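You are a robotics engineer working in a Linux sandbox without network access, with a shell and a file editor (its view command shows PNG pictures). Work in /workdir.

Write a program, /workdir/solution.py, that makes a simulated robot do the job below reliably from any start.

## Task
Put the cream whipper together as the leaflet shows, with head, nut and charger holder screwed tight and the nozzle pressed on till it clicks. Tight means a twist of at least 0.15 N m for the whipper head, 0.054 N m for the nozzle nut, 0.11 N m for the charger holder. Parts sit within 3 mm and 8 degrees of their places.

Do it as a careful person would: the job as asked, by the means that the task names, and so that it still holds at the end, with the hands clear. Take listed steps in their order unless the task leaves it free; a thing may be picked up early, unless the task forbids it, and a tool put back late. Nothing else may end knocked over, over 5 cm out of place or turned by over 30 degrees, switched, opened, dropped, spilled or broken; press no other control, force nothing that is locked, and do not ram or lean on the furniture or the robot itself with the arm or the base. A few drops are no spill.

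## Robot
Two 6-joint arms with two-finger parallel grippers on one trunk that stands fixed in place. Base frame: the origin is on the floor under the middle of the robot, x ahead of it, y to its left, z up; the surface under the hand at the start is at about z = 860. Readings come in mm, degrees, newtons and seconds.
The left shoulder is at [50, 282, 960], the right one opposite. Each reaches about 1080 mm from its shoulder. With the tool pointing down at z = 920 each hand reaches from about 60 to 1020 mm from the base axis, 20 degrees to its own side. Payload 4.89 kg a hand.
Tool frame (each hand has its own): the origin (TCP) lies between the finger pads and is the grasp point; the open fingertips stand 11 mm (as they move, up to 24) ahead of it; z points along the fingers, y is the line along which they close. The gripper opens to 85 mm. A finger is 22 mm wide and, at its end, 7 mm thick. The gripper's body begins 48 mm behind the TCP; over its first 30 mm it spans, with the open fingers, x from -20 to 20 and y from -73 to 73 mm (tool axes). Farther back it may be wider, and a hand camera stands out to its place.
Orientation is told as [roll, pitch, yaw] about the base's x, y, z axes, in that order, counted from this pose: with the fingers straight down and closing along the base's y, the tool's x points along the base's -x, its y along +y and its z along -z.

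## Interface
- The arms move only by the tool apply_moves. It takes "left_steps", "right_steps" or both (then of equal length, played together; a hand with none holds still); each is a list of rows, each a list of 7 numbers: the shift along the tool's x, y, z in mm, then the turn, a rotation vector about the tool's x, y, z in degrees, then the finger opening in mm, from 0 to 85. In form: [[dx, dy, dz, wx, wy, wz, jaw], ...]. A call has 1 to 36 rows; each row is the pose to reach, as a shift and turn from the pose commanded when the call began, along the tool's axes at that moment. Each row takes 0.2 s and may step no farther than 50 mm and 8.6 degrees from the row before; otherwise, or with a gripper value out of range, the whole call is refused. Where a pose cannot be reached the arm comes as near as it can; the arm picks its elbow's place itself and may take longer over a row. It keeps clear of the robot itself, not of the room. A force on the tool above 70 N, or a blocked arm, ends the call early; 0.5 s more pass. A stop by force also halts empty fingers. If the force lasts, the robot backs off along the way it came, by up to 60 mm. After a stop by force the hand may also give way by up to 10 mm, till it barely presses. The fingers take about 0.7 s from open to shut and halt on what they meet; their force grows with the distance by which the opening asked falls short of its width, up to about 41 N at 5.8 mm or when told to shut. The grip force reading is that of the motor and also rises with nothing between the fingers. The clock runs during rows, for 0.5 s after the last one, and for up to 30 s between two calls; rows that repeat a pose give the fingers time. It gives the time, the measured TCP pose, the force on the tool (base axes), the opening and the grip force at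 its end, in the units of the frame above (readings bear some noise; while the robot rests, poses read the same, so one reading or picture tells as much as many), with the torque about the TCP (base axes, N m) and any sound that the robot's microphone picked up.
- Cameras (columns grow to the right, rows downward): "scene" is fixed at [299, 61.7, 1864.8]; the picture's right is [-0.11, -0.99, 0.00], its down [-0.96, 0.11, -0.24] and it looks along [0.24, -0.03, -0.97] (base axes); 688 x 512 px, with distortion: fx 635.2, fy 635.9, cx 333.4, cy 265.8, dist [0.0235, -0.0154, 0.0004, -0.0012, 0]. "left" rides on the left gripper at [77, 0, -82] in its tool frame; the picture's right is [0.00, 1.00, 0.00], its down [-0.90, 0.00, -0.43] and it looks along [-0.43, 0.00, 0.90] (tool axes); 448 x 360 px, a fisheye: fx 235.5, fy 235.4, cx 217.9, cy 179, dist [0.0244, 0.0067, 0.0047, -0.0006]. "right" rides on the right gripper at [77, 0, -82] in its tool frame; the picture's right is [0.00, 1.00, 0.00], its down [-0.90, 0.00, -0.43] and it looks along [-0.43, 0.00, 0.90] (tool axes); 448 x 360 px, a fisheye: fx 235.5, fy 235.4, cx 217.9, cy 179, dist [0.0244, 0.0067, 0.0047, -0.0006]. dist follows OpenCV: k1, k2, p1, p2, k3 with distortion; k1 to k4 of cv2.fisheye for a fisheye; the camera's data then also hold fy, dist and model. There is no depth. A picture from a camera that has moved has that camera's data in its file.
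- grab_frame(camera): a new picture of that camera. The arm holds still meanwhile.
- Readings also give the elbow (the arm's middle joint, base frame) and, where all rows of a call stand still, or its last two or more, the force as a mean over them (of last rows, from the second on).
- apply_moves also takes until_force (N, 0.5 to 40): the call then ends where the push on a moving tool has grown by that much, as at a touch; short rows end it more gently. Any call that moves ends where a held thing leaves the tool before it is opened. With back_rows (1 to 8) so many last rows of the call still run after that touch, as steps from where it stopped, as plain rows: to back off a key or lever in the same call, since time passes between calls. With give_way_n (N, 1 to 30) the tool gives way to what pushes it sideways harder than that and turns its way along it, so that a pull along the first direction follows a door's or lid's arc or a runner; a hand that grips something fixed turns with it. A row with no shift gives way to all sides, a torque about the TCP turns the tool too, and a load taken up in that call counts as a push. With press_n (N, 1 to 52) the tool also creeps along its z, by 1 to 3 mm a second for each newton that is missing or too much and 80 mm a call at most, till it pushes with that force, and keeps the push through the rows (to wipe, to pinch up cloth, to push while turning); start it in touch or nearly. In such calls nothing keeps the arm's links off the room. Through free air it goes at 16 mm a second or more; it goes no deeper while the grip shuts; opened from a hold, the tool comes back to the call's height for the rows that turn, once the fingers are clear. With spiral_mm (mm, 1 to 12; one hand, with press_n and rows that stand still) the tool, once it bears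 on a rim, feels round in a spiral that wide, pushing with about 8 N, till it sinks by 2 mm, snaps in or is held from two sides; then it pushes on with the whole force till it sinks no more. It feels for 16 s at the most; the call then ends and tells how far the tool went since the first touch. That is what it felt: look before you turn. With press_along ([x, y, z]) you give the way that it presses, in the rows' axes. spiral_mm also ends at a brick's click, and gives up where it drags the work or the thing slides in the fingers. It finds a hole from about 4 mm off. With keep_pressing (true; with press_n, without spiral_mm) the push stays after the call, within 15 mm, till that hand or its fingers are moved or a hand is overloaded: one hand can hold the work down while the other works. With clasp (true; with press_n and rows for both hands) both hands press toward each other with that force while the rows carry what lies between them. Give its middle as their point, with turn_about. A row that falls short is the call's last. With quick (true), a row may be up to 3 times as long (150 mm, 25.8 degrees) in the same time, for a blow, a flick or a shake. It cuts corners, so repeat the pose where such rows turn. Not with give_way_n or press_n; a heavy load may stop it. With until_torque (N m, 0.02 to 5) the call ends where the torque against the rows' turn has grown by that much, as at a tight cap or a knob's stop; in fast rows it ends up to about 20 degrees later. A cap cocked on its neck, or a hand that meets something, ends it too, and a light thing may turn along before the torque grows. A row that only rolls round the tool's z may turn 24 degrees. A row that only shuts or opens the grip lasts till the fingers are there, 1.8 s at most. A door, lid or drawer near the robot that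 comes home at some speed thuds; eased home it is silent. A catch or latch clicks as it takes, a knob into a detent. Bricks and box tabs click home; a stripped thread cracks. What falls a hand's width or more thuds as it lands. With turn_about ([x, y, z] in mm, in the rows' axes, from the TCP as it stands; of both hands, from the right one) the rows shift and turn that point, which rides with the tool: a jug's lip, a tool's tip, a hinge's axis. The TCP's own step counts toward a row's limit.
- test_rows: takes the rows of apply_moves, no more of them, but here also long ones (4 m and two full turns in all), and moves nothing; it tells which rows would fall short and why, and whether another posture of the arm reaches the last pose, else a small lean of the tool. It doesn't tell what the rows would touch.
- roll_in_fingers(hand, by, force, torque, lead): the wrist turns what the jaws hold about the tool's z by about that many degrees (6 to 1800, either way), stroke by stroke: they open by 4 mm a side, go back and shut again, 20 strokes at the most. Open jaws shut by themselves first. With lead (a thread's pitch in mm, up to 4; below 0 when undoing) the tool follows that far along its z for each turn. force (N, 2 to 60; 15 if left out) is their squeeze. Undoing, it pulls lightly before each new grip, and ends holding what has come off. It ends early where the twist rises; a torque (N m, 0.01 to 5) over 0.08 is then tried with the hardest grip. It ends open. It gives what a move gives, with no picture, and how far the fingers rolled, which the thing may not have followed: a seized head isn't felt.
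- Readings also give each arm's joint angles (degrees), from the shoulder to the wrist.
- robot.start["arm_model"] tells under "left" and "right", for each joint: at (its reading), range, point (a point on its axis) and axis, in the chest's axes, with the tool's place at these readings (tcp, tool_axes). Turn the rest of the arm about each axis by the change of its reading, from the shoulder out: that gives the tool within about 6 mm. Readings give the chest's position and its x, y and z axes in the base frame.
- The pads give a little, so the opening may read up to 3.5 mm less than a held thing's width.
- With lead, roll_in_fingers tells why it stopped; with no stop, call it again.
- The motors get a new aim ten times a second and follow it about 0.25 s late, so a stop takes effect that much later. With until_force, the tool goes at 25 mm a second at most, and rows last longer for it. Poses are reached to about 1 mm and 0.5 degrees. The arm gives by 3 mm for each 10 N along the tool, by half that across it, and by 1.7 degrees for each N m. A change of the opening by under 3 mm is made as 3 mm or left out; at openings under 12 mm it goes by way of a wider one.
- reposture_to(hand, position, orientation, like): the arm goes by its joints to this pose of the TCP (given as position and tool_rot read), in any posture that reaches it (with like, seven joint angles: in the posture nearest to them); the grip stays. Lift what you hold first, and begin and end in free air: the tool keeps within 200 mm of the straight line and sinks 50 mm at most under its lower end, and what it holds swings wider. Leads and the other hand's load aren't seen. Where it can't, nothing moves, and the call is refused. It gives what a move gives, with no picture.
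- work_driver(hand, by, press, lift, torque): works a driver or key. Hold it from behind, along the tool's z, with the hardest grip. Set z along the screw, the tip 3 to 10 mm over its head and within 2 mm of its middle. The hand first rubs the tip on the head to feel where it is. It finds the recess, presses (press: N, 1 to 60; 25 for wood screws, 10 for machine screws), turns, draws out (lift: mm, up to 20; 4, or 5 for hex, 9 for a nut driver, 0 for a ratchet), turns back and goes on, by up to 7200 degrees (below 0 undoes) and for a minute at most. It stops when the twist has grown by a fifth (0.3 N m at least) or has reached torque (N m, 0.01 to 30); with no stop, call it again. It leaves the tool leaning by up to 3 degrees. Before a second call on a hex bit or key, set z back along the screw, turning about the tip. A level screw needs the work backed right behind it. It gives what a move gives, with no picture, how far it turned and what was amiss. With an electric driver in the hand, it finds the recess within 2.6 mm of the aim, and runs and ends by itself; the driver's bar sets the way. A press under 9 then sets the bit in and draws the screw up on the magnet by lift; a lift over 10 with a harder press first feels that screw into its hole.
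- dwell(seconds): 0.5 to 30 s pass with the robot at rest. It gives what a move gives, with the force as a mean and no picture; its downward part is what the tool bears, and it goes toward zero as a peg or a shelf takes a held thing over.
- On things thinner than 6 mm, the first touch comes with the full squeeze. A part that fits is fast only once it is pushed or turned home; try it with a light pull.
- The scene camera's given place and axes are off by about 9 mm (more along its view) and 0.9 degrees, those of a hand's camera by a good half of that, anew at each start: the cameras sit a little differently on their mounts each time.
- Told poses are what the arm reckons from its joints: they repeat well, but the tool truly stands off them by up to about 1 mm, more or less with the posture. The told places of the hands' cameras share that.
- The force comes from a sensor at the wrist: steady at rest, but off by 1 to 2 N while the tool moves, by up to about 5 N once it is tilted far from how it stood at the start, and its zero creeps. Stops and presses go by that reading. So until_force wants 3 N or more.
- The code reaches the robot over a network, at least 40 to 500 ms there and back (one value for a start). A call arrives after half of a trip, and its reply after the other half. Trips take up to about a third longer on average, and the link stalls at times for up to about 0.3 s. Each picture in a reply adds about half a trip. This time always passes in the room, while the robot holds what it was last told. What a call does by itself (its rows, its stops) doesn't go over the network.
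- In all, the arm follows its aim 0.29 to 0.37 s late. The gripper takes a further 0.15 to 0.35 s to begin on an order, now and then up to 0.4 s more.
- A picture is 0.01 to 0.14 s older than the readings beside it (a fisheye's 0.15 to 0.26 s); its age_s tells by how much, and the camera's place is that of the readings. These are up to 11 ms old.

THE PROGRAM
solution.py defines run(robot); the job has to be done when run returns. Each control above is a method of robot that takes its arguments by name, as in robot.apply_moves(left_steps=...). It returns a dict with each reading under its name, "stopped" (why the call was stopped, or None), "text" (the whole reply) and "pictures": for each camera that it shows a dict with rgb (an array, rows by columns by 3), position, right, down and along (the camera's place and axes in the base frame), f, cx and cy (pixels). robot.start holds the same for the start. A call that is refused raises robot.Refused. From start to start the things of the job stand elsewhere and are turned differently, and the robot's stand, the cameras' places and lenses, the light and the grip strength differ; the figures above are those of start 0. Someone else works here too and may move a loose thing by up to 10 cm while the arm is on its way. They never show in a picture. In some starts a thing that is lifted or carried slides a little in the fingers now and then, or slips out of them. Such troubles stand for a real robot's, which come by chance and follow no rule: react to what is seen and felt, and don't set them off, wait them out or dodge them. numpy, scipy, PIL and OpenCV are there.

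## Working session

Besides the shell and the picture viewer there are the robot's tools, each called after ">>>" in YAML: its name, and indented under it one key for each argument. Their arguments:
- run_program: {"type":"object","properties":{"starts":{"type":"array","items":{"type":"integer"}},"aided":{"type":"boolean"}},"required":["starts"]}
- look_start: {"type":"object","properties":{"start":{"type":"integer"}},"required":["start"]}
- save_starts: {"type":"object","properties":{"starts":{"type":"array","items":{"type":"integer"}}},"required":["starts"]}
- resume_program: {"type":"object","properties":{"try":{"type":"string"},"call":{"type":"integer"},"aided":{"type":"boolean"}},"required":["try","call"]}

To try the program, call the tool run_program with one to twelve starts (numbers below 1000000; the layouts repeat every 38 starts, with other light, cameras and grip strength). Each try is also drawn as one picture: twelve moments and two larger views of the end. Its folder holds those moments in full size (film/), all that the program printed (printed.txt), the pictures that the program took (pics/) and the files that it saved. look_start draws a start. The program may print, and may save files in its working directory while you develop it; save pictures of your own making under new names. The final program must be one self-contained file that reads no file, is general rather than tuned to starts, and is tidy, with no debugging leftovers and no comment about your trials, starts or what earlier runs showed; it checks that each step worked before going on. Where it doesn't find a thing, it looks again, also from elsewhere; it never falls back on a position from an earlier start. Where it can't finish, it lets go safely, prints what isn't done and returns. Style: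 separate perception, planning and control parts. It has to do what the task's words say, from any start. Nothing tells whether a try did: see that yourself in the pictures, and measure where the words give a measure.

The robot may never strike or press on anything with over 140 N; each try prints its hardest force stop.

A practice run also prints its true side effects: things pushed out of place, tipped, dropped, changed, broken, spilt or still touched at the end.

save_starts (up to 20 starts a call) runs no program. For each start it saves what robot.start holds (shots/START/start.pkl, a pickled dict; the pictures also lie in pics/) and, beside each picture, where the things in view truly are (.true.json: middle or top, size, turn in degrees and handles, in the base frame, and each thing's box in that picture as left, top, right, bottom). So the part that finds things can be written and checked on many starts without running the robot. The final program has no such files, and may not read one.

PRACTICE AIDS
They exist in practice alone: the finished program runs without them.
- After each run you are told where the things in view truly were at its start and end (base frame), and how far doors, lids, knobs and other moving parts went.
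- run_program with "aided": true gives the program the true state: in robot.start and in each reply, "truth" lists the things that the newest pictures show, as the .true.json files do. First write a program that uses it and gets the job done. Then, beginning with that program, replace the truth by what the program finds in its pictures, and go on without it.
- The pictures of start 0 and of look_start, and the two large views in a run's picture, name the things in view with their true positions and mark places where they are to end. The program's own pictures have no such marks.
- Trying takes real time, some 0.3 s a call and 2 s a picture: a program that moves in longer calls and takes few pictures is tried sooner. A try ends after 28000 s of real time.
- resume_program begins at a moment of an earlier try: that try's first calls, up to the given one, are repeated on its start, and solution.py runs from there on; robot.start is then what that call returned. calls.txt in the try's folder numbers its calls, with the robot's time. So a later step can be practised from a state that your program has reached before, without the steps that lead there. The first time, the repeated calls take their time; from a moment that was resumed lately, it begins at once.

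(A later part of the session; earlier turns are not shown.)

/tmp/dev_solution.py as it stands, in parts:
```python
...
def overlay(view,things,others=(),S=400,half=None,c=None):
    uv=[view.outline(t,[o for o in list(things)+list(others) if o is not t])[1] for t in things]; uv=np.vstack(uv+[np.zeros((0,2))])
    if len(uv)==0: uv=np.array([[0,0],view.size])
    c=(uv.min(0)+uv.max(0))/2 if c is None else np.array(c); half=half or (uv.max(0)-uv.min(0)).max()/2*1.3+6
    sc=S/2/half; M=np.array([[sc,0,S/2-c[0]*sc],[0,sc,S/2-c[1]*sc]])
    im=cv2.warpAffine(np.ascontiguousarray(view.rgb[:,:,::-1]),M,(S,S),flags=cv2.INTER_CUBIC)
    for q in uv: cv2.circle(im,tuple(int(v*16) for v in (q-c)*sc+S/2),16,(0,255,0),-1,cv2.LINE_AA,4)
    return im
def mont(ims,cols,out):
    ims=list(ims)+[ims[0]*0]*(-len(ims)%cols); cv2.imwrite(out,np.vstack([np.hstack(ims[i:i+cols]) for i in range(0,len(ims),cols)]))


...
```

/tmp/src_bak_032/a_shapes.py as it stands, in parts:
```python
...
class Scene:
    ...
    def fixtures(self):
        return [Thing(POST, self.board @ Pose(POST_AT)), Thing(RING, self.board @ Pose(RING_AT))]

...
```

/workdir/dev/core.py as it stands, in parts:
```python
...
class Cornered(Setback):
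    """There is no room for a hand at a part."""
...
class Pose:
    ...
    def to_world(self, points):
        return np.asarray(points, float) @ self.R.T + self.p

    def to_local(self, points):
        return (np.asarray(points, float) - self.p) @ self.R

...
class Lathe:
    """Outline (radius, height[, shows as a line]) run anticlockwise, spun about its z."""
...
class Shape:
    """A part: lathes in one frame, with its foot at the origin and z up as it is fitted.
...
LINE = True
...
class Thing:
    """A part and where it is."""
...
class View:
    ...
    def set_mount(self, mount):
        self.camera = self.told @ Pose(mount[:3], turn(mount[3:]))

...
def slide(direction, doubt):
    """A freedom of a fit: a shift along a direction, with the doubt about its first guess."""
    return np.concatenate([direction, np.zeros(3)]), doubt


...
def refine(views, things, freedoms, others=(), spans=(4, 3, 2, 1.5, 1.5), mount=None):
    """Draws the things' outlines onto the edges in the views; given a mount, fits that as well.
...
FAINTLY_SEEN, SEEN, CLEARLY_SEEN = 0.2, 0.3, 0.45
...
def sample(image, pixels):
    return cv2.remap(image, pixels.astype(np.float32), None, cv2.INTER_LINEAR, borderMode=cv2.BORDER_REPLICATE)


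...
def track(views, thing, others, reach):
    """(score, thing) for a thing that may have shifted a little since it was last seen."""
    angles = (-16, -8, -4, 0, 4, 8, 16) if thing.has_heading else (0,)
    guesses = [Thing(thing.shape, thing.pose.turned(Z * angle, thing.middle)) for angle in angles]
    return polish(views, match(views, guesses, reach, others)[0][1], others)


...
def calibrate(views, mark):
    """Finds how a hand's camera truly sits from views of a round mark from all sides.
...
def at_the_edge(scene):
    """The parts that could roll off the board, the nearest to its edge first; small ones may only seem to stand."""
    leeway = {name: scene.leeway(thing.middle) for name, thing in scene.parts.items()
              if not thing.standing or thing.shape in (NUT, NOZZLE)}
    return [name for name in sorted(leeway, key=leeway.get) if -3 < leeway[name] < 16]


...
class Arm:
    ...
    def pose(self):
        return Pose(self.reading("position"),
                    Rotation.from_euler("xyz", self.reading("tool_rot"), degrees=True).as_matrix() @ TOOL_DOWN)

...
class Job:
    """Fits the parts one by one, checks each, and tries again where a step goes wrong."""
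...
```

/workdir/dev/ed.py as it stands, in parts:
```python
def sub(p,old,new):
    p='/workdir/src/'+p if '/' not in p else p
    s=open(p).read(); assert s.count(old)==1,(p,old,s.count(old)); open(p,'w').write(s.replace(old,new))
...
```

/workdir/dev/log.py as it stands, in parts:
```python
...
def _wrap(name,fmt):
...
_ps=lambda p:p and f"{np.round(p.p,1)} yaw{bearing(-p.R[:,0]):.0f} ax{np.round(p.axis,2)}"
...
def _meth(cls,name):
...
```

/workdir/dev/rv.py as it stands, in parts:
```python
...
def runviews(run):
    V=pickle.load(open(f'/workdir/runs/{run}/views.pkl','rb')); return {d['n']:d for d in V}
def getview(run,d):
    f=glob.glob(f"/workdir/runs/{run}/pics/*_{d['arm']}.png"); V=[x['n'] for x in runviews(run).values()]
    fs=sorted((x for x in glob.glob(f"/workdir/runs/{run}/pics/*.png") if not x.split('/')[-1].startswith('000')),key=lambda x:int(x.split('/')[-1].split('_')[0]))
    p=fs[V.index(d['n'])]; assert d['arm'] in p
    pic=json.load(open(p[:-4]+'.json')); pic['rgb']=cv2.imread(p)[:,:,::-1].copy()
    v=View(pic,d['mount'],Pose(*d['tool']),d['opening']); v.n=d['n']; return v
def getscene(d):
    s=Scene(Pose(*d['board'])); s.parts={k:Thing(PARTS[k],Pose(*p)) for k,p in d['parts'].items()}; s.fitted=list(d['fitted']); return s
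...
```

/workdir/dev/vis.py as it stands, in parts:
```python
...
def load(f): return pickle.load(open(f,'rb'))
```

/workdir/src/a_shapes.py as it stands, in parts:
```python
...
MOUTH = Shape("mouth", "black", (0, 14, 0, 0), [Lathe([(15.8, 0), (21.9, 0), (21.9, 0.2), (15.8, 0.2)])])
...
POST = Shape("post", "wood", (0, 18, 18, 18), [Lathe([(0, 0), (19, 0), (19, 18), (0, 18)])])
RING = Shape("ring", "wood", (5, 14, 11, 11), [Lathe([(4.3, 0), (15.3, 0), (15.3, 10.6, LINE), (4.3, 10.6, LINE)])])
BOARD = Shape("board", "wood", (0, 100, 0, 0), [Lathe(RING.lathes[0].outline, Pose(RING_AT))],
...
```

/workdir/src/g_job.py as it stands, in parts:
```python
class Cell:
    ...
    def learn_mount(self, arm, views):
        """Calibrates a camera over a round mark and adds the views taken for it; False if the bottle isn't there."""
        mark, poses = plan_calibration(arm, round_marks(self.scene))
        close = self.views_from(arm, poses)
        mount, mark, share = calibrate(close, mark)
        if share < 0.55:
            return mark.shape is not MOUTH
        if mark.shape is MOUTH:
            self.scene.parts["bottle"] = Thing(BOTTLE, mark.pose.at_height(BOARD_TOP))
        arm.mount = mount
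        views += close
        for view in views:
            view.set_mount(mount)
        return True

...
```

```bash
cd /workdir && cat src/d_kin.py src/f_arm.py; cat dev/x_cal.py dev/rv.py dev/inj.py dev/inj2.py dev/build.py dev/log.py dev/dbg.py
```

```text
# ======================================================================================
# Planning
# ======================================================================================

class Kinematics:
    """An arm's chain of joints, to tell what it can reach and how its wrist has to wind."""

    JOINTS = [0, 1, 3, 4, 5, 6]
    MARGIN = np.array([5, 5, 14, 5, 5, 6])

    def __init__(self, model, chest):
        self.rest = np.array(model["at"], float)[self.JOINTS]
        self.limits = np.array(model["range"], float)[self.JOINTS]
        self.points = chest.to_world(np.array(model["point"], float)[self.JOINTS])
        self.axes = unit(np.array(model["axis"], float)[self.JOINTS]) @ chest.R.T
        self.tool = chest @ Pose(model["tcp"], Rotation.from_matrix(np.transpose(model["tool_axes"])).as_matrix())

    def forward(self, angles):
        """The tool's pose, and a point on each joint's axis with that axis."""
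        R, p, points, axes = np.eye(3), np.zeros(3), [], []
        for point, axis, angle in zip(self.points, self.axes, angles - self.rest):
            points.append(p + R @ point)
            axes.append(R @ axis)
            R = R @ turn(axis * angle)
            p = points[-1] - R @ point
        return Pose(p, R) @ self.tool, np.array(points), np.array(axes)

    def solve(self, goal):
        """Joint angles for a tool pose in the working posture, or None."""
        angles = self.rest.copy()
        angles[0] += self.axes[0, 2] * wrap(bearing(goal.p - self.points[0]) - bearing(self.tool.p - self.points[0]))
        tool, _, axes = self.forward(angles)
        angles[5] += np.sign(axes[5] @ tool.axis) * turn_vector(tool.R.T @ goal.R)[2]
        for _ in range(25):
            tool, points, axes = self.forward(angles)
            error = np.concatenate([(goal.p - tool.p) / 300, cv2.Rodrigues(goal.R @ tool.R.T)[0].ravel()])
            if np.linalg.norm(error) < 1e-4:
                angles[5] = wrap(angles[5])
                inside = (angles > self.limits[:, 0] + self.MARGIN) & (angles < self.limits[:, 1] - self.MARGIN)
                return angles if inside.all() and 20 < angles[4] < 160 else None
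            jacobian = np.vstack([np.cross(axes, tool.p - points).T / 300, axes.T])
            step = np.linalg.solve(jacobian.T @ jacobian + 1e-4 * np.eye(6), jacobian.T @ error)
            angles = angles + np.degrees(step * min(1.0, 0.5 / np.abs(step).max()))
        return None

    def slack(self, goal):
        """How far the joints stay from their limits and from a stretched wrist in a reachable pose."""
        angles = self.solve(goal)
        return min((angles - self.limits[:, 0]).min(), (self.limits[:, 1] - angles).min(), 80 - abs(angles[4] - 90))

    def path(self, start, angles, goal, stride, twist):
        """Tool poses on the straight line to the goal, turned the way the joints can follow."""
        target = self.solve(goal)
        if target is None:
            return None
        slack = turn_vector(self.forward(angles)[0].R.T @ start.R)
        shares = np.linspace(0, 1, 13)
        turns = Rotation.from_matrix([self.forward(angles + s * (target - angles))[0].R for s in shares])
        fastest = np.degrees((turns[:-1].inv() * turns[1:]).magnitude()).max() * 12 + np.linalg.norm(slack)
        count = int(max(1, np.ceil(np.linalg.norm(goal.p - start.p) / stride), np.ceil(fastest / twist)))
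        return [Pose(start.p + s * (goal.p - start.p),
                     self.forward(angles + s * (target - angles))[0].R @ turn((1 - s) * slack))
                for s in np.arange(1, count) / count] + [goal]


# ======================================================================================
# Control
# ======================================================================================

class Link:
    """The robot and its newest readings."""

    def __init__(self, robot):
        self.robot, self.readings = robot, dict(robot.start)

    def call(self, control, **arguments):
        try:
            reply = getattr(self.robot, control)(**arguments)
        except self.robot.Refused as refusal:
            raise Setback(f"{control} was refused: {refusal}") from refusal
        self.readings.update(reply)
        return reply


class Arm:
    """Moves, grips and takes pictures with one arm."""

    MAX_ROWS = 36
    GIVE = 0.48

    def __init__(self, link, name):
        self.link, self.name, self.side = link, name, 1 if name == "left" else -1
        chest = Pose(link.readings["chest position"], np.transpose(link.readings["chest axes"]))
        self.kinematics = Kinematics(link.readings["arm_model"][name], chest)
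        self.jaw, self.aim = 85.0, self.pose
        self.mount, self.load, self.twin = np.zeros(6), None, parked_twin(self)
        self.missed_grasps = []

    def reading(self, what):
        return np.array(self.link.readings[f"{self.name}_{what}"], float)

    @property
    def pose(self):
        return Pose(self.reading("position"),
                    Rotation.from_euler("xyz", self.reading("tool_rot"), degrees=True).as_matrix() @ TOOL_DOWN)

    @property
    def angles(self):
        return self.reading("joint angles")[Kinematics.JOINTS]

    @property
    def opening(self):
        return float(self.reading("grip_width"))

    @property
    def twist(self):
        return float(self.reading("ft_torque")[2])

    def reaches(self, pose):
        return self.kinematics.solve(pose) is not None

    def stroke(self, angles):
        """How far the wrist can still turn clockwise from these joint angles."""
        return 169.0 + self.side * angles[5]

    def follow(self, poses, rest=1, **options):
        """Plays tool poses as rows; returns why they were stopped, or None."""
        count = self.MAX_ROWS - rest
        for first in range(0, len(poses), count):
            batch, base = poses[first:first + count], self.aim.inverse()
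            rows = [[*map(float, step.p), *map(float, turn_vector(step.R)), self.jaw]
                    for step in (base @ pose for pose in batch + batch[-1:] * rest)]
            stopped = self.link.call("apply_moves", **{f"{self.name}_steps": rows}, **options)["stopped"]
            self.aim = self.pose if stopped else batch[-1]
            self.check_load(stopped)
            if stopped:
                return stopped
        return None

    def check_load(self, stopped):
        """Raises a setback if the jaws have lost what they held."""
        if self.load is None:
            return
        if self.opening < grip_on(self.load).width - 7:
            name, self.load = self.load.shape.name, None
            raise Setback(f"the {name} has slipped out")
        if stopped and "left the tool" in stopped:
            self.follow([self.aim], rest=3)

    def move(self, *goals, stride=45.0, twist=8.0):
        """Goes through free air, straight from goal to goal."""
        poses, start, angles = [], self.aim, self.angles
        for goal in goals:
            leg = self.kinematics.path(start, angles, goal, stride, twist)
            if leg is None:
                raise Blocked(f"the {self.name} arm can't reach there")
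            poses, start, angles = poses + leg, goal, self.kinematics.solve(goal)
        stopped = self.follow(poses)
        for _ in range(3):
            miss = goals[-1].inverse() @ self.pose
            off, askew = np.linalg.norm(miss.p), np.linalg.norm(turn_vector(miss.R))
            if not stopped and off < 1.3 and askew < 0.8:
                self.aim = self.aim @ Pose(0.3 * miss.p, turn(0.3 * turn_vector(miss.R)))
                break
            self.aim = self.pose
            if stopped or off > 10 or askew > 5:
                raise Blocked(f"the {self.name} arm was held up")
            stopped = self.follow([goals[-1]])

    def rolled(self, angle, pace):
        """Poses that roll the tool clockwise about its own axis."""
        count = max(1, int(np.ceil(abs(angle) / pace)))
        return [self.aim.spun(angle * k / count) for k in range(1, count + 1)]

    def roll_toward(self, goal):
        angle = self.stroke(self.angles) - self.stroke(self.kinematics.solve(goal))
        if self.follow(self.rolled(angle, 23)):
            raise Blocked(f"the {self.name} wrist was held up")

    def set_jaw(self, opening):
        self.jaw = float(np.clip(opening, 0, 85))
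        self.follow([self.aim], rest=0)
        return self.opening

    def feel(self, start, step, force=3.0, pace=1.2):
        """Creeps from a pose by a step in the base frame; True if it ended at a touch."""
        count = max(1, int(np.ceil(np.linalg.norm(step) / pace)))
        return bool(self.follow([start.shifted(step * k / count) for k in range(1, count + 1)], until_force=force))

    def press(self, poses, force, **options):
        """Plays rows while pushing along the tool; the push stays until the hand is eased."""
        stopped = self.follow(poses, press_n=force, **options)
        if not stopped:
            self.aim = self.aim.at_height(self.pose.p[2] - self.GIVE * self.reading("ft_force")[2])
        return stopped

    def ease(self):
        self.follow([self.aim.at_height(self.pose.p[2])])

    def view(self):
        picture = self.link.call("grab_frame", camera=self.name)["pictures"][self.name]
        return View(picture, self.mount, self.pose, self.opening)

def _run(robot):
    cell=Cell(robot); cell.find_table(); marks=None
    f0=list(cell.scene.fixtures); cell.set_up(); cell.scene.fixtures=f0
    for arm in cell.arms:
        mark,poses=plan_calibration(arm,[round_marks(cell.scene)[1 if arm.side>0 else 2]])
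        close=cell.views_from(arm,poses); P=close[0].tool.to_world([[0,0,40],[0,0,80],[0,0,200]]); a=close[0].camera.to_local(P)
        mount,m,share=calibrate(close,mark); print(arm.name,mark.shape.name,round(share,2),np.round(m.pose.p-mark.pose.p)[:2],np.round(mount-arm.mount,1),np.round(close[0].camera.to_world(a)-P,1).tolist())
exec(open('/workdir/dev/off.py').read())
def runviews(run):
    V=pickle.load(open(f'/workdir/runs/{run}/views.pkl','rb')); return {d['n']:d for d in V}
def getview(run,d):
    f=glob.glob(f"/workdir/runs/{run}/pics/*_{d['arm']}.png"); V=[x['n'] for x in runviews(run).values()]
    fs=sorted((x for x in glob.glob(f"/workdir/runs/{run}/pics/*.png") if not x.split('/')[-1].startswith('000')),key=lambda x:int(x.split('/')[-1].split('_')[0]))
    p=fs[V.index(d['n'])]; assert d['arm'] in p
    pic=json.load(open(p[:-4]+'.json')); pic['rgb']=cv2.imread(p)[:,:,::-1].copy()
    v=View(pic,d['mount'],Pose(*d['tool']),d['opening']); v.n=d['n']; return v
def getscene(d):
    s=Scene(Pose(*d['board'])); s.parts={k:Thing(PARTS[k],Pose(*p)) for k,p in d['parts'].items()}; s.fitted=list(d['fitted']); return s
def getload(d): return d['load'] and Thing(PARTS[d['load'][0]],Pose(*d['load'][1:]))
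class FakeRobot:
    def __init__(s,n): s.start=pickle.load(open(f'/workdir/shots/{n%38}/start.pkl','rb'))
def getarms(n=0):
    l=Link(FakeRobot(n)); return [Arm(l,'left'),Arm(l,'right')]
def ps(p): return p and f"{np.round(p.p,1)} yaw{bearing(-p.R[:,0]):.0f} ax{np.round(p.axis,2)}"
def truescene(n,rng=None):
    T=starttruth(n); rng=rng or np.random.default_rng(n); s=Scene(find_board(startviews(n)))
    for k,N in NAMES.items():
        if N not in T: continue
        t=T[N]; p=np.array([*t['centre'][:2],872. if t['centre'][2]-PARTS[k].height/2>866 or k in('nut','nozzle','holder') else 860])
        if k in('nut','nozzle','holder'): s.parts[k]=lying(PARTS[k],p,rng.uniform(0,360))
        elif k=='head': s.parts[k]=Thing(HEAD,upright(p-8*heading(t['yaw']+90),t['yaw']))
        else: s.parts[k]=Thing(PARTS[k],upright(p+Z*18*(k=='gasket')))
    return s

def picview(run,n,mount=np.zeros(6),opening=85):
    p=glob.glob(f'/workdir/runs/{run}/pics/{n:03d}_*t.png')[0]; pic=json.load(open(p[:-4]+'.json')); pic['rgb']=cv2.imread(p)[:,:,::-1].copy()
    v=View(pic,mount,Pose(),opening); v.tool=v.told@CAM.inverse(); v.n=n; return v
import random as _rnd
_c2=Link.call; _I={'todo':set(_rnd.sample(['tube','gasket','head','head'],2)+_rnd.sample(['nut','nozzle','charger','holder'],3))}
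def _inject(self,control,**kw):
    if control=='apply_moves' and len(kw)==1 and _S['cell']:
        key=list(kw)[0]; arm=[a for a in _S['cell'].arms if key.startswith(a.name)][0]; rows=kw[key]
        if arm.load is not None and arm.load.shape.name in _I['todo']:
            name=arm.load.shape.name; b=_S['cell'].scene.parts['bottle'].pose.p
            at=[arm.load.carried_by(arm.aim@Pose(r[:3],turn(r[3:6]))) for r in rows]
            ks=[i for i,t in enumerate(at[:-1]) if t.bottom>1000 and flat_distance(t.middle,b)<55]
            if ks:
                _I['todo'].discard(name); k=_rnd.choice(ks); f=_rnd.random(); prev=rows[k-1] if k else [0]*7
                last=[a*f+c*(1-f) for a,c in zip(rows[k][:6],prev[:6])]
                _c2(self,control,**{key:rows[:k]+[last+[0]]})
                r=_c2(self,control,**{key:[[0,0,0,0,0,0,min(85,arm.opening+8)]]}); _l('   INJECTED DROP',name,r[arm.name+'_position']); print('DROP',name)
                r=_c2(self,control,**{key:[[0,0,0,0,0,0,0]]}); return dict(r,stopped='stopped: the held thing left the tool')
    return _c2(self,control,**kw)
Link.call=_inject
Job.TRIES=6
_lp=Cell.look_at_part; _F={'done':False}
def _flip(self,arm,name):
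    _lp(self,arm,name); t=self.scene.parts[name]
    if name=='holder' and not _F['done'] and not t.standing and round(self.link.robot.start['left_position'][0]*10)%3==0:
        _F['done']=True; self.scene.parts[name]=Thing(t.shape,t.pose.turned(Z*180,t.middle)); print('FLIPPED'); _l('   INJECTED FLIP')
Cell.look_at_part=_flip
import sys,glob
src=''.join(open(f).read() for f in sorted(glob.glob('/workdir/src/*.py')))
open('/workdir/dev/core.py','w').write(src)
for f in sys.argv[1:]: src+='\n'+open('/workdir/dev/'+f).read()
open('/workdir/solution.py','w').write(src.rstrip('\n')+'\n')

import time as _time, traceback as _tb
_LOG=open('log.txt','w'); _S={'link':None,'T':{},'n':0,'views':[],'cell':None}
def _l(*a):
    c=_S['link'].readings['clock'] if _S['link'] else 0
    print(f"[{_S['n']} {c:.0f}]",*a,file=_LOG,flush=True)
def _th(t):
    if t is None: return 'None'
    s=f"{t.shape.name} {np.round(t.pose.p,1)} "+(f"yaw{t.pose.yaw:.0f} tilt{np.degrees(np.arccos(min(1,t.pose.axis[2]))):.1f}" if t.standing else f"az{bearing(t.pose.axis):.0f}")
    g=_S['T'].get(NAMES.get(t.shape.name))
    if g:
        c=t.middle+(t.pose.R[:,1]*8 if t.shape is HEAD else 0)
        s+=f" | true d{np.round(c[:2]-g['centre'][:2],1)} z{g['foot_top_z']} tilt{g['tilt']}"
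    return s
_call=Link.call
def _c(self,control,**kw):
    _S['link']=self; _S['n']+=1
    r=_call(self,control,**kw)
    for t in r.get('truth') or []:
        if t['name'] in NAMES.values():
            o=_S['T'].get(t['name'])
            if o and np.linalg.norm(np.subtract(o['centre'],t['centre']))>2.5 and not any(a.load is not None and NAMES[a.load.shape.name]==t['name'] for a in _S['cell'].arms): _l('   TRUTH',t['name'],o['centre'],'->',t['centre'],'tilt',t['tilt'])
            _S['T'][t['name']]=t
    extra=[x[:140] for x in r['text'].split('\n') if x.startswith('heard')]
    if control=='apply_moves':
        h='left' if 'left_steps' in kw else 'right'; o={k:v for k,v in kw.items() if not k.endswith('steps')}
        if o or r['stopped'] or extra or len(kw[h+'_steps'])==1: _l('  mv',h[0],len(kw[h+'_steps']),*[f'{k[:9]}={v}' for k,v in o.items()],r[h+'_position'],r[h+'_tool_rot'][2],'F',r[h+'_ft_force'],'Tz',r[h+'_ft_torque'][2],'w',r[h+'_grip_width'],(r['stopped'] or '')[:45],*extra)
    return r
Link.call=_c
_view=Arm.view
def _v(self):
    v=_view(self); v.n=_S['n']
    _S['views'].append(dict(n=v.n,arm=self.name,tool=(v.tool.p,v.tool.R),opening=self.opening,mount=self.mount,load=self.load and (self.load.shape.name,self.load.pose.p,self.load.pose.R),truth=dict(_S['T']),
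        parts={k:(t.pose.p,t.pose.R) for k,t in _S['cell'].scene.parts.items()} if _S['cell'].scene else {},fitted=list(_S['cell'].scene.fitted) if _S['cell'].scene else [],board=_S['cell'].scene and (_S['cell'].scene.board.p,_S['cell'].scene.board.R)))
    return v
Arm.view=_v
_depth=[0]
def _wrap(name,fmt):
    f=globals()[name]
    def g(*a,**k):
        _depth[0]+=1; t0=_time.process_time()
        try: r=f(*a,**k)
        finally: _depth[0]-=1
        if _depth[0]==0: _l(name,fmt(r,*a),f'({_time.process_time()-t0:.1f}s)')
        return r
    globals()[name]=g
_st=lambda r,vs,*a:f"{[v.n for v in vs] if len(vs)<4 else len(vs)} {r[0]:.2f} {_th(r[1])}"
for _n in('search','recognise','track','find_whipper','gauge'): _wrap(_n,_st)
_wrap('calibrate',lambda r,*a:f"{r[0]} {r[2]:.2f} {_th(r[1])}"); _wrap('adjust_mount',lambda r,*a:r); _wrap('find_board',lambda r,*a:r and (r.p,r.yaw))
_ps=lambda p:p and f"{np.round(p.p,1)} yaw{bearing(-p.R[:,0]):.0f} ax{np.round(p.axis,2)}"
_wrap('plan_handling',lambda r,*a:f"{a[2]} {r.arm.name} merit {r.merit:.1f} {_ps(r.grasp)} -> {_ps(r.release)}")
for _n in('plan_insertion','plan_ascent'): _wrap(_n,lambda r,*a:_ps(r))
for _n in('plan_steadying','plan_regrip'): _wrap(_n,lambda r,*a:r and f'{r.arm.name} {r.merit:.1f} {_ps(r.grasp)}')
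def _meth(cls,name):
    f=getattr(cls,name)
    def g(self,*a,**k):
        if name!='land': _l('>',name,*[x for x in a if isinstance(x,str)])
        try:
            r=f(self,*a,**k)
            if isinstance(r,float): _l('  =',name,round(r,1))
            return r
        except Setback as e: _l('!! in',name,e); raise
    setattr(cls,name,g)
for _n in('fit','bring_in','handle','set_down','insert','secure','tighten','finish','mend','square_up','touch_top','free_hands','land'): _meth(Job,_n)
for _n in('survey','steady'): _meth(Cell,_n)
_ci=Cell.__init__
def _cinit(self,robot): _S['cell']=self; _ci(self,robot)
Cell.__init__=_cinit
_run=run
def run(robot):
    try: _run(robot)
    except Exception: _l(_tb.format_exc()); print(_tb.format_exc()[-600:])
    finally:
        pickle.dump(_S['views'],open('views.pkl','wb')); sc=_S['cell'].scene
        print('END',_S['n'],_S['link'].readings['clock'],sc and sc.fitted[-1]); _l('END',sc and sc.fitted)
import pickle
np.set_printoptions(precision=2,suppress=True,linewidth=200)
NAMES={'bottle':'whipper bottle','tube':'measuring tube','gasket':'head gasket','head':'whipper head','nut':'nozzle nut','nozzle':'piping nozzle','charger':'gas charger','holder':'charger holder'}
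def show(a,tag=''):
    l=a.link.readings; h=a.name
    print(f"{tag:10s} t{l['clock']}",l[h+'_position'],l[h+'_tool_rot'],'F',l[h+'_ft_force'],'T',l[h+'_ft_torque'],'w',l[h+'_grip_width'],l[h+'_grasp_force'],'|',(l['stopped'] or '')[:38],*[x[:150] for x in l['text'].split('\n') if not x.startswith(('left','right','chest','clock','stopped'))])
def tr(link,name):
    for t in link.readings.get('truth') or []:
        if t['name']==NAMES[name]: return t
def ptruth(link,*names):
    for n in names:
        t=tr(link,n); print('   truth',n,t and (t['centre'],t['yaw'],t['tilt'],t['foot_top_z']))
def overlay(view,things,others=(),S=400,half=None,c=None):
    uv=[view.outline(t,[o for o in list(things)+list(others) if o is not t])[1] for t in things]; uv=np.vstack(uv+[np.zeros((0,2))])
    if len(uv)==0: uv=np.array([[0,0],view.size])
    c=(uv.min(0)+uv.max(0))/2 if c is None else np.array(c); half=half or (uv.max(0)-uv.min(0)).max()/2*1.3+6
    sc=S/2/half; M=np.array([[sc,0,S/2-c[0]*sc],[0,sc,S/2-c[1]*sc]])
    im=cv2.warpAffine(np.ascontiguousarray(view.rgb[:,:,::-1]),M,(S,S),flags=cv2.INTER_CUBIC)
    for q in uv: cv2.circle(im,tuple(int(v*16) for v in (q-c)*sc+S/2),16,(0,255,0),-1,cv2.LINE_AA,4)
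    return im
def mont(ims,cols,out):
    ims=list(ims)+[ims[0]*0]*(-len(ims)%cols); cv2.imwrite(out,np.vstack([np.hstack(ims[i:i+cols]) for i in range(0,len(ims),cols)]))
```

```bash
cd /workdir && cat dev/off.py | head -30; cat > /tmp/ring.py <<'E'
exec(open('/workdir/dev/rv.py').read())
data=[]
for s in (58,59,60,62,64):
    run=f'047_start{s}'
    try: V=runviews(run)
    except Exception as e: print(run,e); continue
    ds=[d for d in V.values() if d['arm']=='right'][-3:]
    vs=[getview(run,d) for d in ds]; sc=getscene(ds[0]); data.append((s,vs,sc.fixtures[1]))
def ring(ri,ro,h): return Shape("ring","wood",(5,14,h,h),[Lathe([(ri,0),(ro,0),(ro,h,LINE),(ri,h,LINE)])])
base=[]
for s,vs,t in data:
    sc,th=track(vs,t,[],20); base.append(th); print(s,sc,th.pose.p,t.pose.p)
res=[]
for h in (10,10.6,11.2,12,13,14,15,16):
  for ro in (15,15.3,15.6,15.9,16.2):
    sh=ring(4.3,ro,h); tot=[]
    for (s,vs,t),th in zip(data,base):
        (f,),(share,),_=refine(vs,[Thing(sh,th.pose)],[slide(X,5),slide(Y,5)],spans=(3,2,1.5)); tot.append(share)
    res.append((np.mean(tot),h,ro,np.round(tot,2)))
for r in sorted(res,key=lambda r:-r[0])[:8]: print(r)
_,h,ro,_=max(res,key=lambda r:r[0]); sh=ring(4.3,ro,h); ims=[]
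for (s,vs,t),th in list(zip(data,base))[:3]:
    (f,),_,_=refine(vs,[Thing(sh,th.pose)],[slide(X,5),slide(Y,5)],spans=(3,2,1.5)); ims+=[overlay(v,[f],S=330) for v in vs]
mont(ims,3,'/tmp/ring.png')
E
python3 dev/build.py; python3 /tmp/ring.py
```

```text
import sys,json,glob,pickle,time; sys.path.insert(0,'/workdir/dev')
exec(open('/workdir/dev/core.py').read()); exec(open('/workdir/dev/dbg.py').read())
CAM=Pose([77,0,-82],np.column_stack([[0,1,0],unit([-.903,0,-.43]),unit([-.43,0,.903])]))
def load(path,mount=np.zeros(6),opening=85):
    d=json.load(open(path.replace('.png','')+'.json')); d['rgb']=cv2.imread(path.replace('.png','')+'.png')[:,:,::-1].copy()
    v=View(d,mount,None,opening); v.tool=v.told@CAM.inverse()
    return v
def dataset(n):
    f=glob.glob(f'/workdir/runs/*_start{n}/data.pkl'); return pickle.load(open(sorted(f)[-1],'rb'))
def asview(d,mount=np.zeros(6)):
    return View(d['pic'],mount,Pose(*d['tool']) if d['tool'] else None,d['opening'])
def startviews(n):
    s=pickle.load(open(f'/workdir/shots/{n}/start.pkl','rb'))
    return [View(s['pictures'][h],np.zeros(6),tool_pose(s[h+'_position']),85) for h in('left','right')]
def starttruth(n):
    T={}
    for f in glob.glob(f'/workdir/shots/{n}/pics/*.true.json'):
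        d=json.load(open(f)); d=d if isinstance(d,list) else d.get('things') or list(d.values())[0]
        for t in d: T[t['name']]=t
    return T
SETS=[38,39,40,41,43,44,45,46,47]
SHAPES={s.name:s for s in (BOTTLE,TUBE,GASKET,HEAD,NUT,NOZZLE,CHARGER,HOLDER)}
58 0.6737814955051349 [ 562.84 -258.65  872.  ] [ 572.82 -260.98  872.  ]
59 0.5408228926677183 [580.93 -38.86 872.  ] [584.68 -39.71 872.  ]
60 0.6000498153031582 [ 562.51 -180.35  872.  ] [ 567.33 -175.19  872.  ]
62 0.540901916387531 [ 639.96 -142.47  872.  ] [ 641.51 -141.26  872.  ]
64 0.5527087376643735 [596.2   -0.57 872.  ] [593.73   0.62 872.  ]
(np.float64(0.6013570885208879), 10.6, 15.9, array([0.68, 0.62, 0.64, 0.55, 0.52]))
(np.float64(0.597661246540013), 10.6, 15.6, array([0.69, 0.63, 0.63, 0.54, 0.51]))
(np.float64(0.5913774155909703), 10, 15.9, array([0.67, 0.61, 0.65, 0.52, 0.51]))
(np.float64(0.5905443039525229), 10, 15.6, array([0.68, 0.62, 0.63, 0.52, 0.51]))
(np.float64(0.5886877468719985), 11.2, 15.9, array([0.65, 0.61, 0.61, 0.55, 0.51]))
(np.float64(0.5878624821905849), 11.2, 15.6, array([0.68, 0.63, 0.6 , 0.54, 0.5 ]))
(np.float64(0.5536485953029787), 12, 15.9, array([0.6 , 0.58, 0.56, 0.53, 0.49]))
(np.float64(0.548753858591797), 12, 15.6, array([0.62, 0.59, 0.54, 0.51, 0.48]))
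```

View /tmp/ring.png

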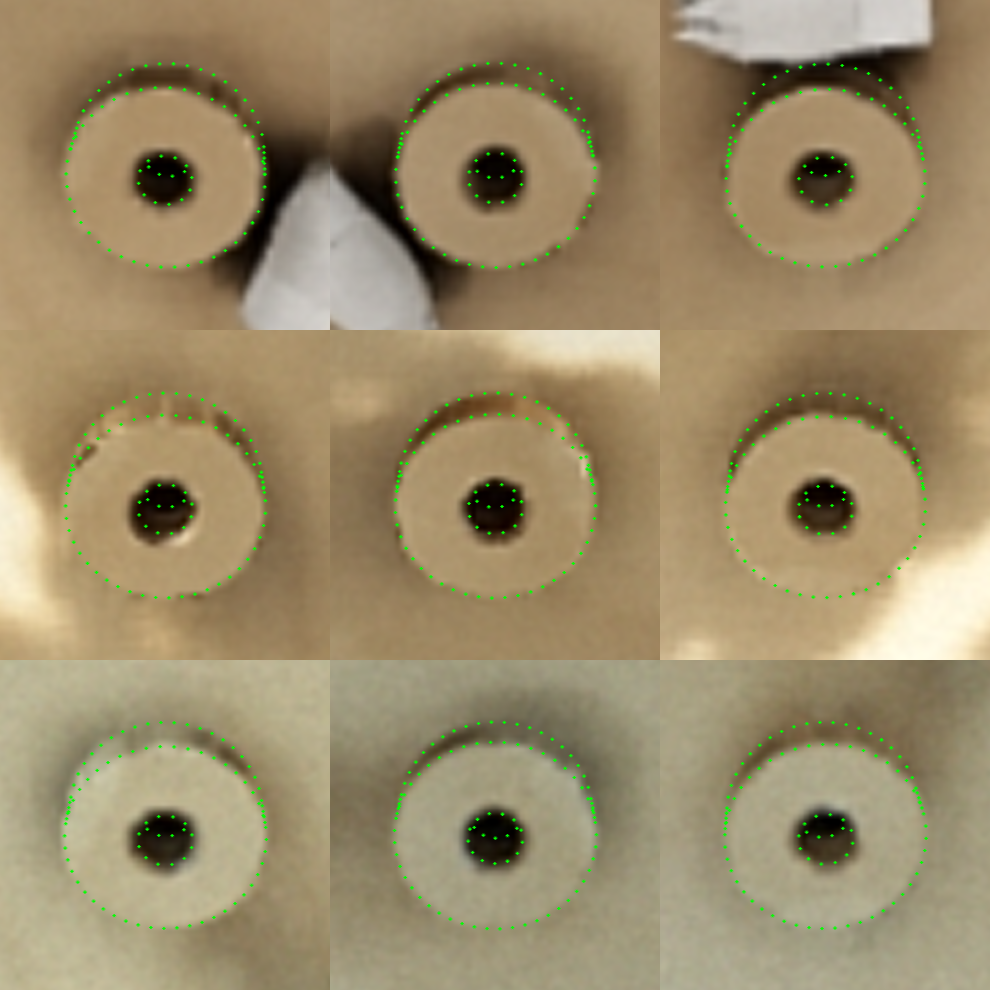

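```bash
cd /workdir && cat > /tmp/ring2.py <<'E'
exec(open('/workdir/dev/rv.py').read())
data=[]
for s in (58,59,60,62,64):
    run=f'047_start{s}'
    V=runviews(run)
    ds=[d for d in V.values() if d['arm']=='right'][-3:]
    vs=[getview(run,d) for d in ds]; sc=getscene(ds[0]); data.append((s,vs,sc.fixtures[1],ds[0]['mount']))
def ring(ri,ro,h,low=0): return Shape("ring","wood",(5,14,h,h),[Lathe([(ri,0),(ro,0),(ro,h,LINE),(ri,h,LINE)])])
for ri,ro,h in ((4.6,15.7,10.6),(4.8,15.7,10.6),(4.6,15.8,10),(4.8,15.9,10),(4.7,15.7,11),(5,16,10)):
    out=[];sh=[]
    for s,vs,t,m in data:
        for v in vs: v.set_mount(m)
        P=vs[0].tool.to_world([[0,0,40],[0,0,80]]); a=vs[0].camera.to_local(P)
        for v in vs: v.set_mount(np.zeros(6))
        mount,mk,share=calibrate(vs,Thing(ring(ri,ro,h),t.pose)); out.append((vs[0].camera.to_world(a)-P)[1]); sh.append(share)
    print(ri,ro,h,np.round(out,1).tolist(),np.round(sh,2))
E
python3 /tmp/ring2.py
```

```text
4.6 15.7 10.6 [[0.1, -0.4, -0.7], [0.1, -0.3, -0.7], [-0.0, -0.5, -0.7], [-0.0, -0.6, -1.9], [-0.3, -1.0, -3.0]] [0.74 0.66 0.68 0.58 0.54]
4.8 15.7 10.6 [[0.1, -0.3, -0.5], [0.1, -0.2, -0.5], [-0.0, -0.4, -0.6], [-0.0, -0.6, -2.0], [-0.2, -0.9, -2.8]] [0.76 0.66 0.7  0.57 0.55]
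4.6 15.8 10 [[0.2, -0.1, -0.5], [0.1, 0.0, -0.5], [0.1, -0.2, -0.6], [0.1, -0.3, -1.5], [-0.3, -0.6, -2.6]] [0.74 0.66 0.68 0.58 0.54]
4.8 15.9 10 [[0.5, 0.4, 0.7], [0.1, 0.6, 0.7], [0.2, 0.3, 0.6], [0.2, 0.2, -0.6], [-0.2, -0.0, -1.4]] [0.76 0.67 0.7  0.58 0.55]
4.7 15.7 11 [[0.1, -0.3, -0.0], [0.1, -0.2, 0.0], [0.0, -0.4, -0.2], [-0.0, -0.6, -1.5], [-0.2, -0.9, -2.4]] [0.75 0.66 0.69 0.57 0.54]
5 16 10 [[0.8, 0.9, 2.0], [0.2, 1.1, 2.0], [0.4, 0.9, 1.8], [0.3, 0.6, 0.4], [-0.2, 0.4, -0.5]] [0.75 0.66 0.69 0.56 0.54]
```

```bash
cd /workdir && cat dev/ed.py && python3 - <<'E'
exec(open('/workdir/dev/ed.py').read())
sub('a_shapes.py','''RING = Shape("ring", "wood", (5, 14, 11, 11), [Lathe([(4.3, 0), (15.3, 0), (15.3, 10.6, LINE), (4.3, 10.6, LINE)])])''','''RING = Shape("ring", "wood", (5, 14, 11, 11), [Lathe([(4.8, 0), (15.9, 0), (15.9, 10, LINE), (4.8, 10, LINE)])])''')
sub('g_job.py','''        if share < 0.55:
            return mark.shape is not MOUTH
''','''        if share < (CLEARLY_SEEN if mark.shape is RING else 0.55):
            return mark.shape is not MOUTH
''')
E
python3 dev/build.py dbg.py log.py && python3 dev/check.py; cat dev/pt.py; time python3 dev/pt.py 32 38 1
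```

```text
def sub(p,old,new):
    p='/workdir/src/'+p if '/' not in p else p
    s=open(p).read(); assert s.count(old)==1,(p,old,s.count(old)); open(p,'w').write(s.replace(old,new))
def between(p,a,b,new):
    p='/workdir/src/'+p if '/' not in p else p
    s=open(p).read(); i=s.index(a); j=s.index(b,i) if b else len(s); open(p,'w').write(s[:i]+new+s[j:])
checked 2213 lines
exec(open('/workdir/dev/rv.py').read())
def sim(n,seed):
    rng=np.random.default_rng(seed); s=truescene(n,rng); arms=getarms(n); out=[]
    if len(s.parts)<8: return 'incomplete'
    def at(arm,p): arm.aim=p; arm.link.readings[arm.name+'_joint angles']=np.insert(arm.kinematics.solve(p),2,0)
    if seed>=200: s.parts['holder']=Thing(HOLDER,along([*s.parts['holder'].middle[:2],947],-Z))
    elif seed>=100:
        for k in('tube','charger'): s.parts[k]=lying(PARTS[k],s.parts[k].pose.p,rng.uniform(0,360))
    for name in at_the_edge(s)[:1]+['-']+list(SEATS):
        if name=='-': out.append('|'); continue
        tag=name[:3]+':'
        try:
            for _ in range(5):
                p=plan_handling(arms,s,name); arm=p.arm; th=s.remove(name); arm.load=th.seen_from(p.grasp); arm.link.readings[arm.name+'_grip_width']=GRIPS[name].width; at(arm,p.grasp.shifted(Z*20))
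                if p.release is None:
                    goal=plan_insertion(arm,s).shifted(Z*(SEATS[name].entry+14)); a=plan_ascent(arm,s,goal)
                    tag+=f'P{p.merit:.0f}'+('' if th.standing else 'L')
                    if a is not None:
                        tag+=f'^{max(w.p[2] for w in route(arm,s,a))-p.grasp.p[2]:.0f}@{flat_distance(arm.load.carried_by(a).middle,s.parts["bottle"].pose.p):.0f}'; at(arm,a)
                    route(arm,s,goal); arm.load=None; s.parts[name]=Thing(PARTS[name],upright([0,0,0],rng.uniform(0,360))); s.seat(name)
                    if name in THREADS: q=plan_steadying(arms,s,name); tag+=f'S{q.merit:.0f}' if q else 'S!!'
                    break
                route(arm,s,p.release.shifted(Z*20)); s.parts[name]=arm.load.carried_by(p.release); arm.load=None; tag+='E' if s.parts[name].standing else f'R{p.merit:.0f}'
                if '|' not in out: break
        except Setback as e: tag+='!!'+str(e); arm.load=None; s.seat(name)
        out.append(tag)
    return ' '.join(out)
for n in range(int(sys.argv[1]),int(sys.argv[2])):
    t=time.time(); print(n,sim(n,n+int(sys.argv[3])),f'{time.time()-t:.0f}s',flush=True)
32 nut:E | tub:P12^25@70 gas:P2^37@90 hea:P13^25@108S24 nut:P15S24 noz:R4EP15^25@135 cha:P14^25@108 hol:EP14^68@70S24 28s
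33 | tub:P13^55@90 gas:P5^37@90 hea:P14^25@108S25 nut:R5EP14^25@90S26 noz:R4EP14^25@108 cha:P12^55@108 hol:EP13^25@90S26 22s
34 | tub:P16^25@70 gas:P3^37@90 hea:P14^25@135S25 nut:EP16^92@108S25 noz:EP14^25@135 cha:P17^68@90 hol:EP14^25@108S25 22s
35 hol:E | tub:P12^25@108 gas:P2^37@90 hea:P13^55@90S25 nut:R5EP13^25@135S25 noz:R6EP15^25@108 cha:P16^55@70 hol:P15^91@90S25 32s
36 noz:E | tub:P15^25@108 gas:P2^37@90 hea:P11^25@90S23 nut:R1EP13^55@108S23 noz:P16^80@108 cha:P15^25@108 hol:EP13^25@90S26 26s
37 | tub:P12^25@70 gas:P3^68@70 hea:P13^80@108S24 nut:R3EP12^32@135S25 noz:EP12^25@90 cha:P13^25@90 hol:EP12^116@90S25 29s
real	2m39.716s
user	2m37.308s
sys	0m0.158s
```

```bash
cd /workdir && python3 - <<'E'
import pickle
for n in (34,37): print(pickle.load(open(f'shots/{n}/start.pkl','rb'))['left_position'])
E
cat runs/045_start32/printed.txt runs/045_start35/printed.txt runs/045_start37/printed.txt
```

```text
[384.6, 47.4, 1238.0]
[477.7, 292.0, 1173.8]
charger: the charger has slipped out
holder: the holder has slipped out
holder: the holder did not sit right
The whipper is put together.
gasket: the gasket is not on the whipper
The whipper is put together.
nut: the nut has slipped out
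nut: no hand gets at the nut
nut: no hand gets at the nut
nut: no hand gets at the nut
nut: no hand gets at the nut
nut: no hand gets at the nut
nut: no hand gets at the nut
nut: no hand gets at the nut
nut: no hand gets at the nut
nut: the nut is not on the whipper
nut: no hand gets at the nut
nut: no hand gets at the nut
Stopped: the nut could not be fitted. Not fitted: nut, nozzle, charger, holder.
```

```bash
cd /workdir && cat > dev/inj3.py <<'E'
import random as _rnd
_h3=Job.handle; _C={'todo':set(_rnd.sample(['head','nut','nozzle','charger','holder'],2))}
def _corner(self,name):
    x=self.cell.link.robot.start['left_position'][0]
    if name in _C['todo'] and name not in at_the_edge(self.scene) and min(abs(x-384.6),abs(x-477.7))>0.3:
        _C['todo'].discard(name); print('CORNERED',name); raise Cornered('injected')
    return _h3(self,name)
Job.handle=_corner
_ws=whipper_steps
def whipper_steps(scene,thing,length): return _ws(scene,thing,length) if length>60 or _C['todo'] else []
_wrap('plan_clearing',lambda r,*a:f'{r[0].arm.name} {_ps(r[0].grasp)} {r[1]}'); _meth(Cell,'make_room')
E
python3 dev/build.py dbg.py log.py inj3.py && python3 dev/check.py
```

```text
checked 2213 lines
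```

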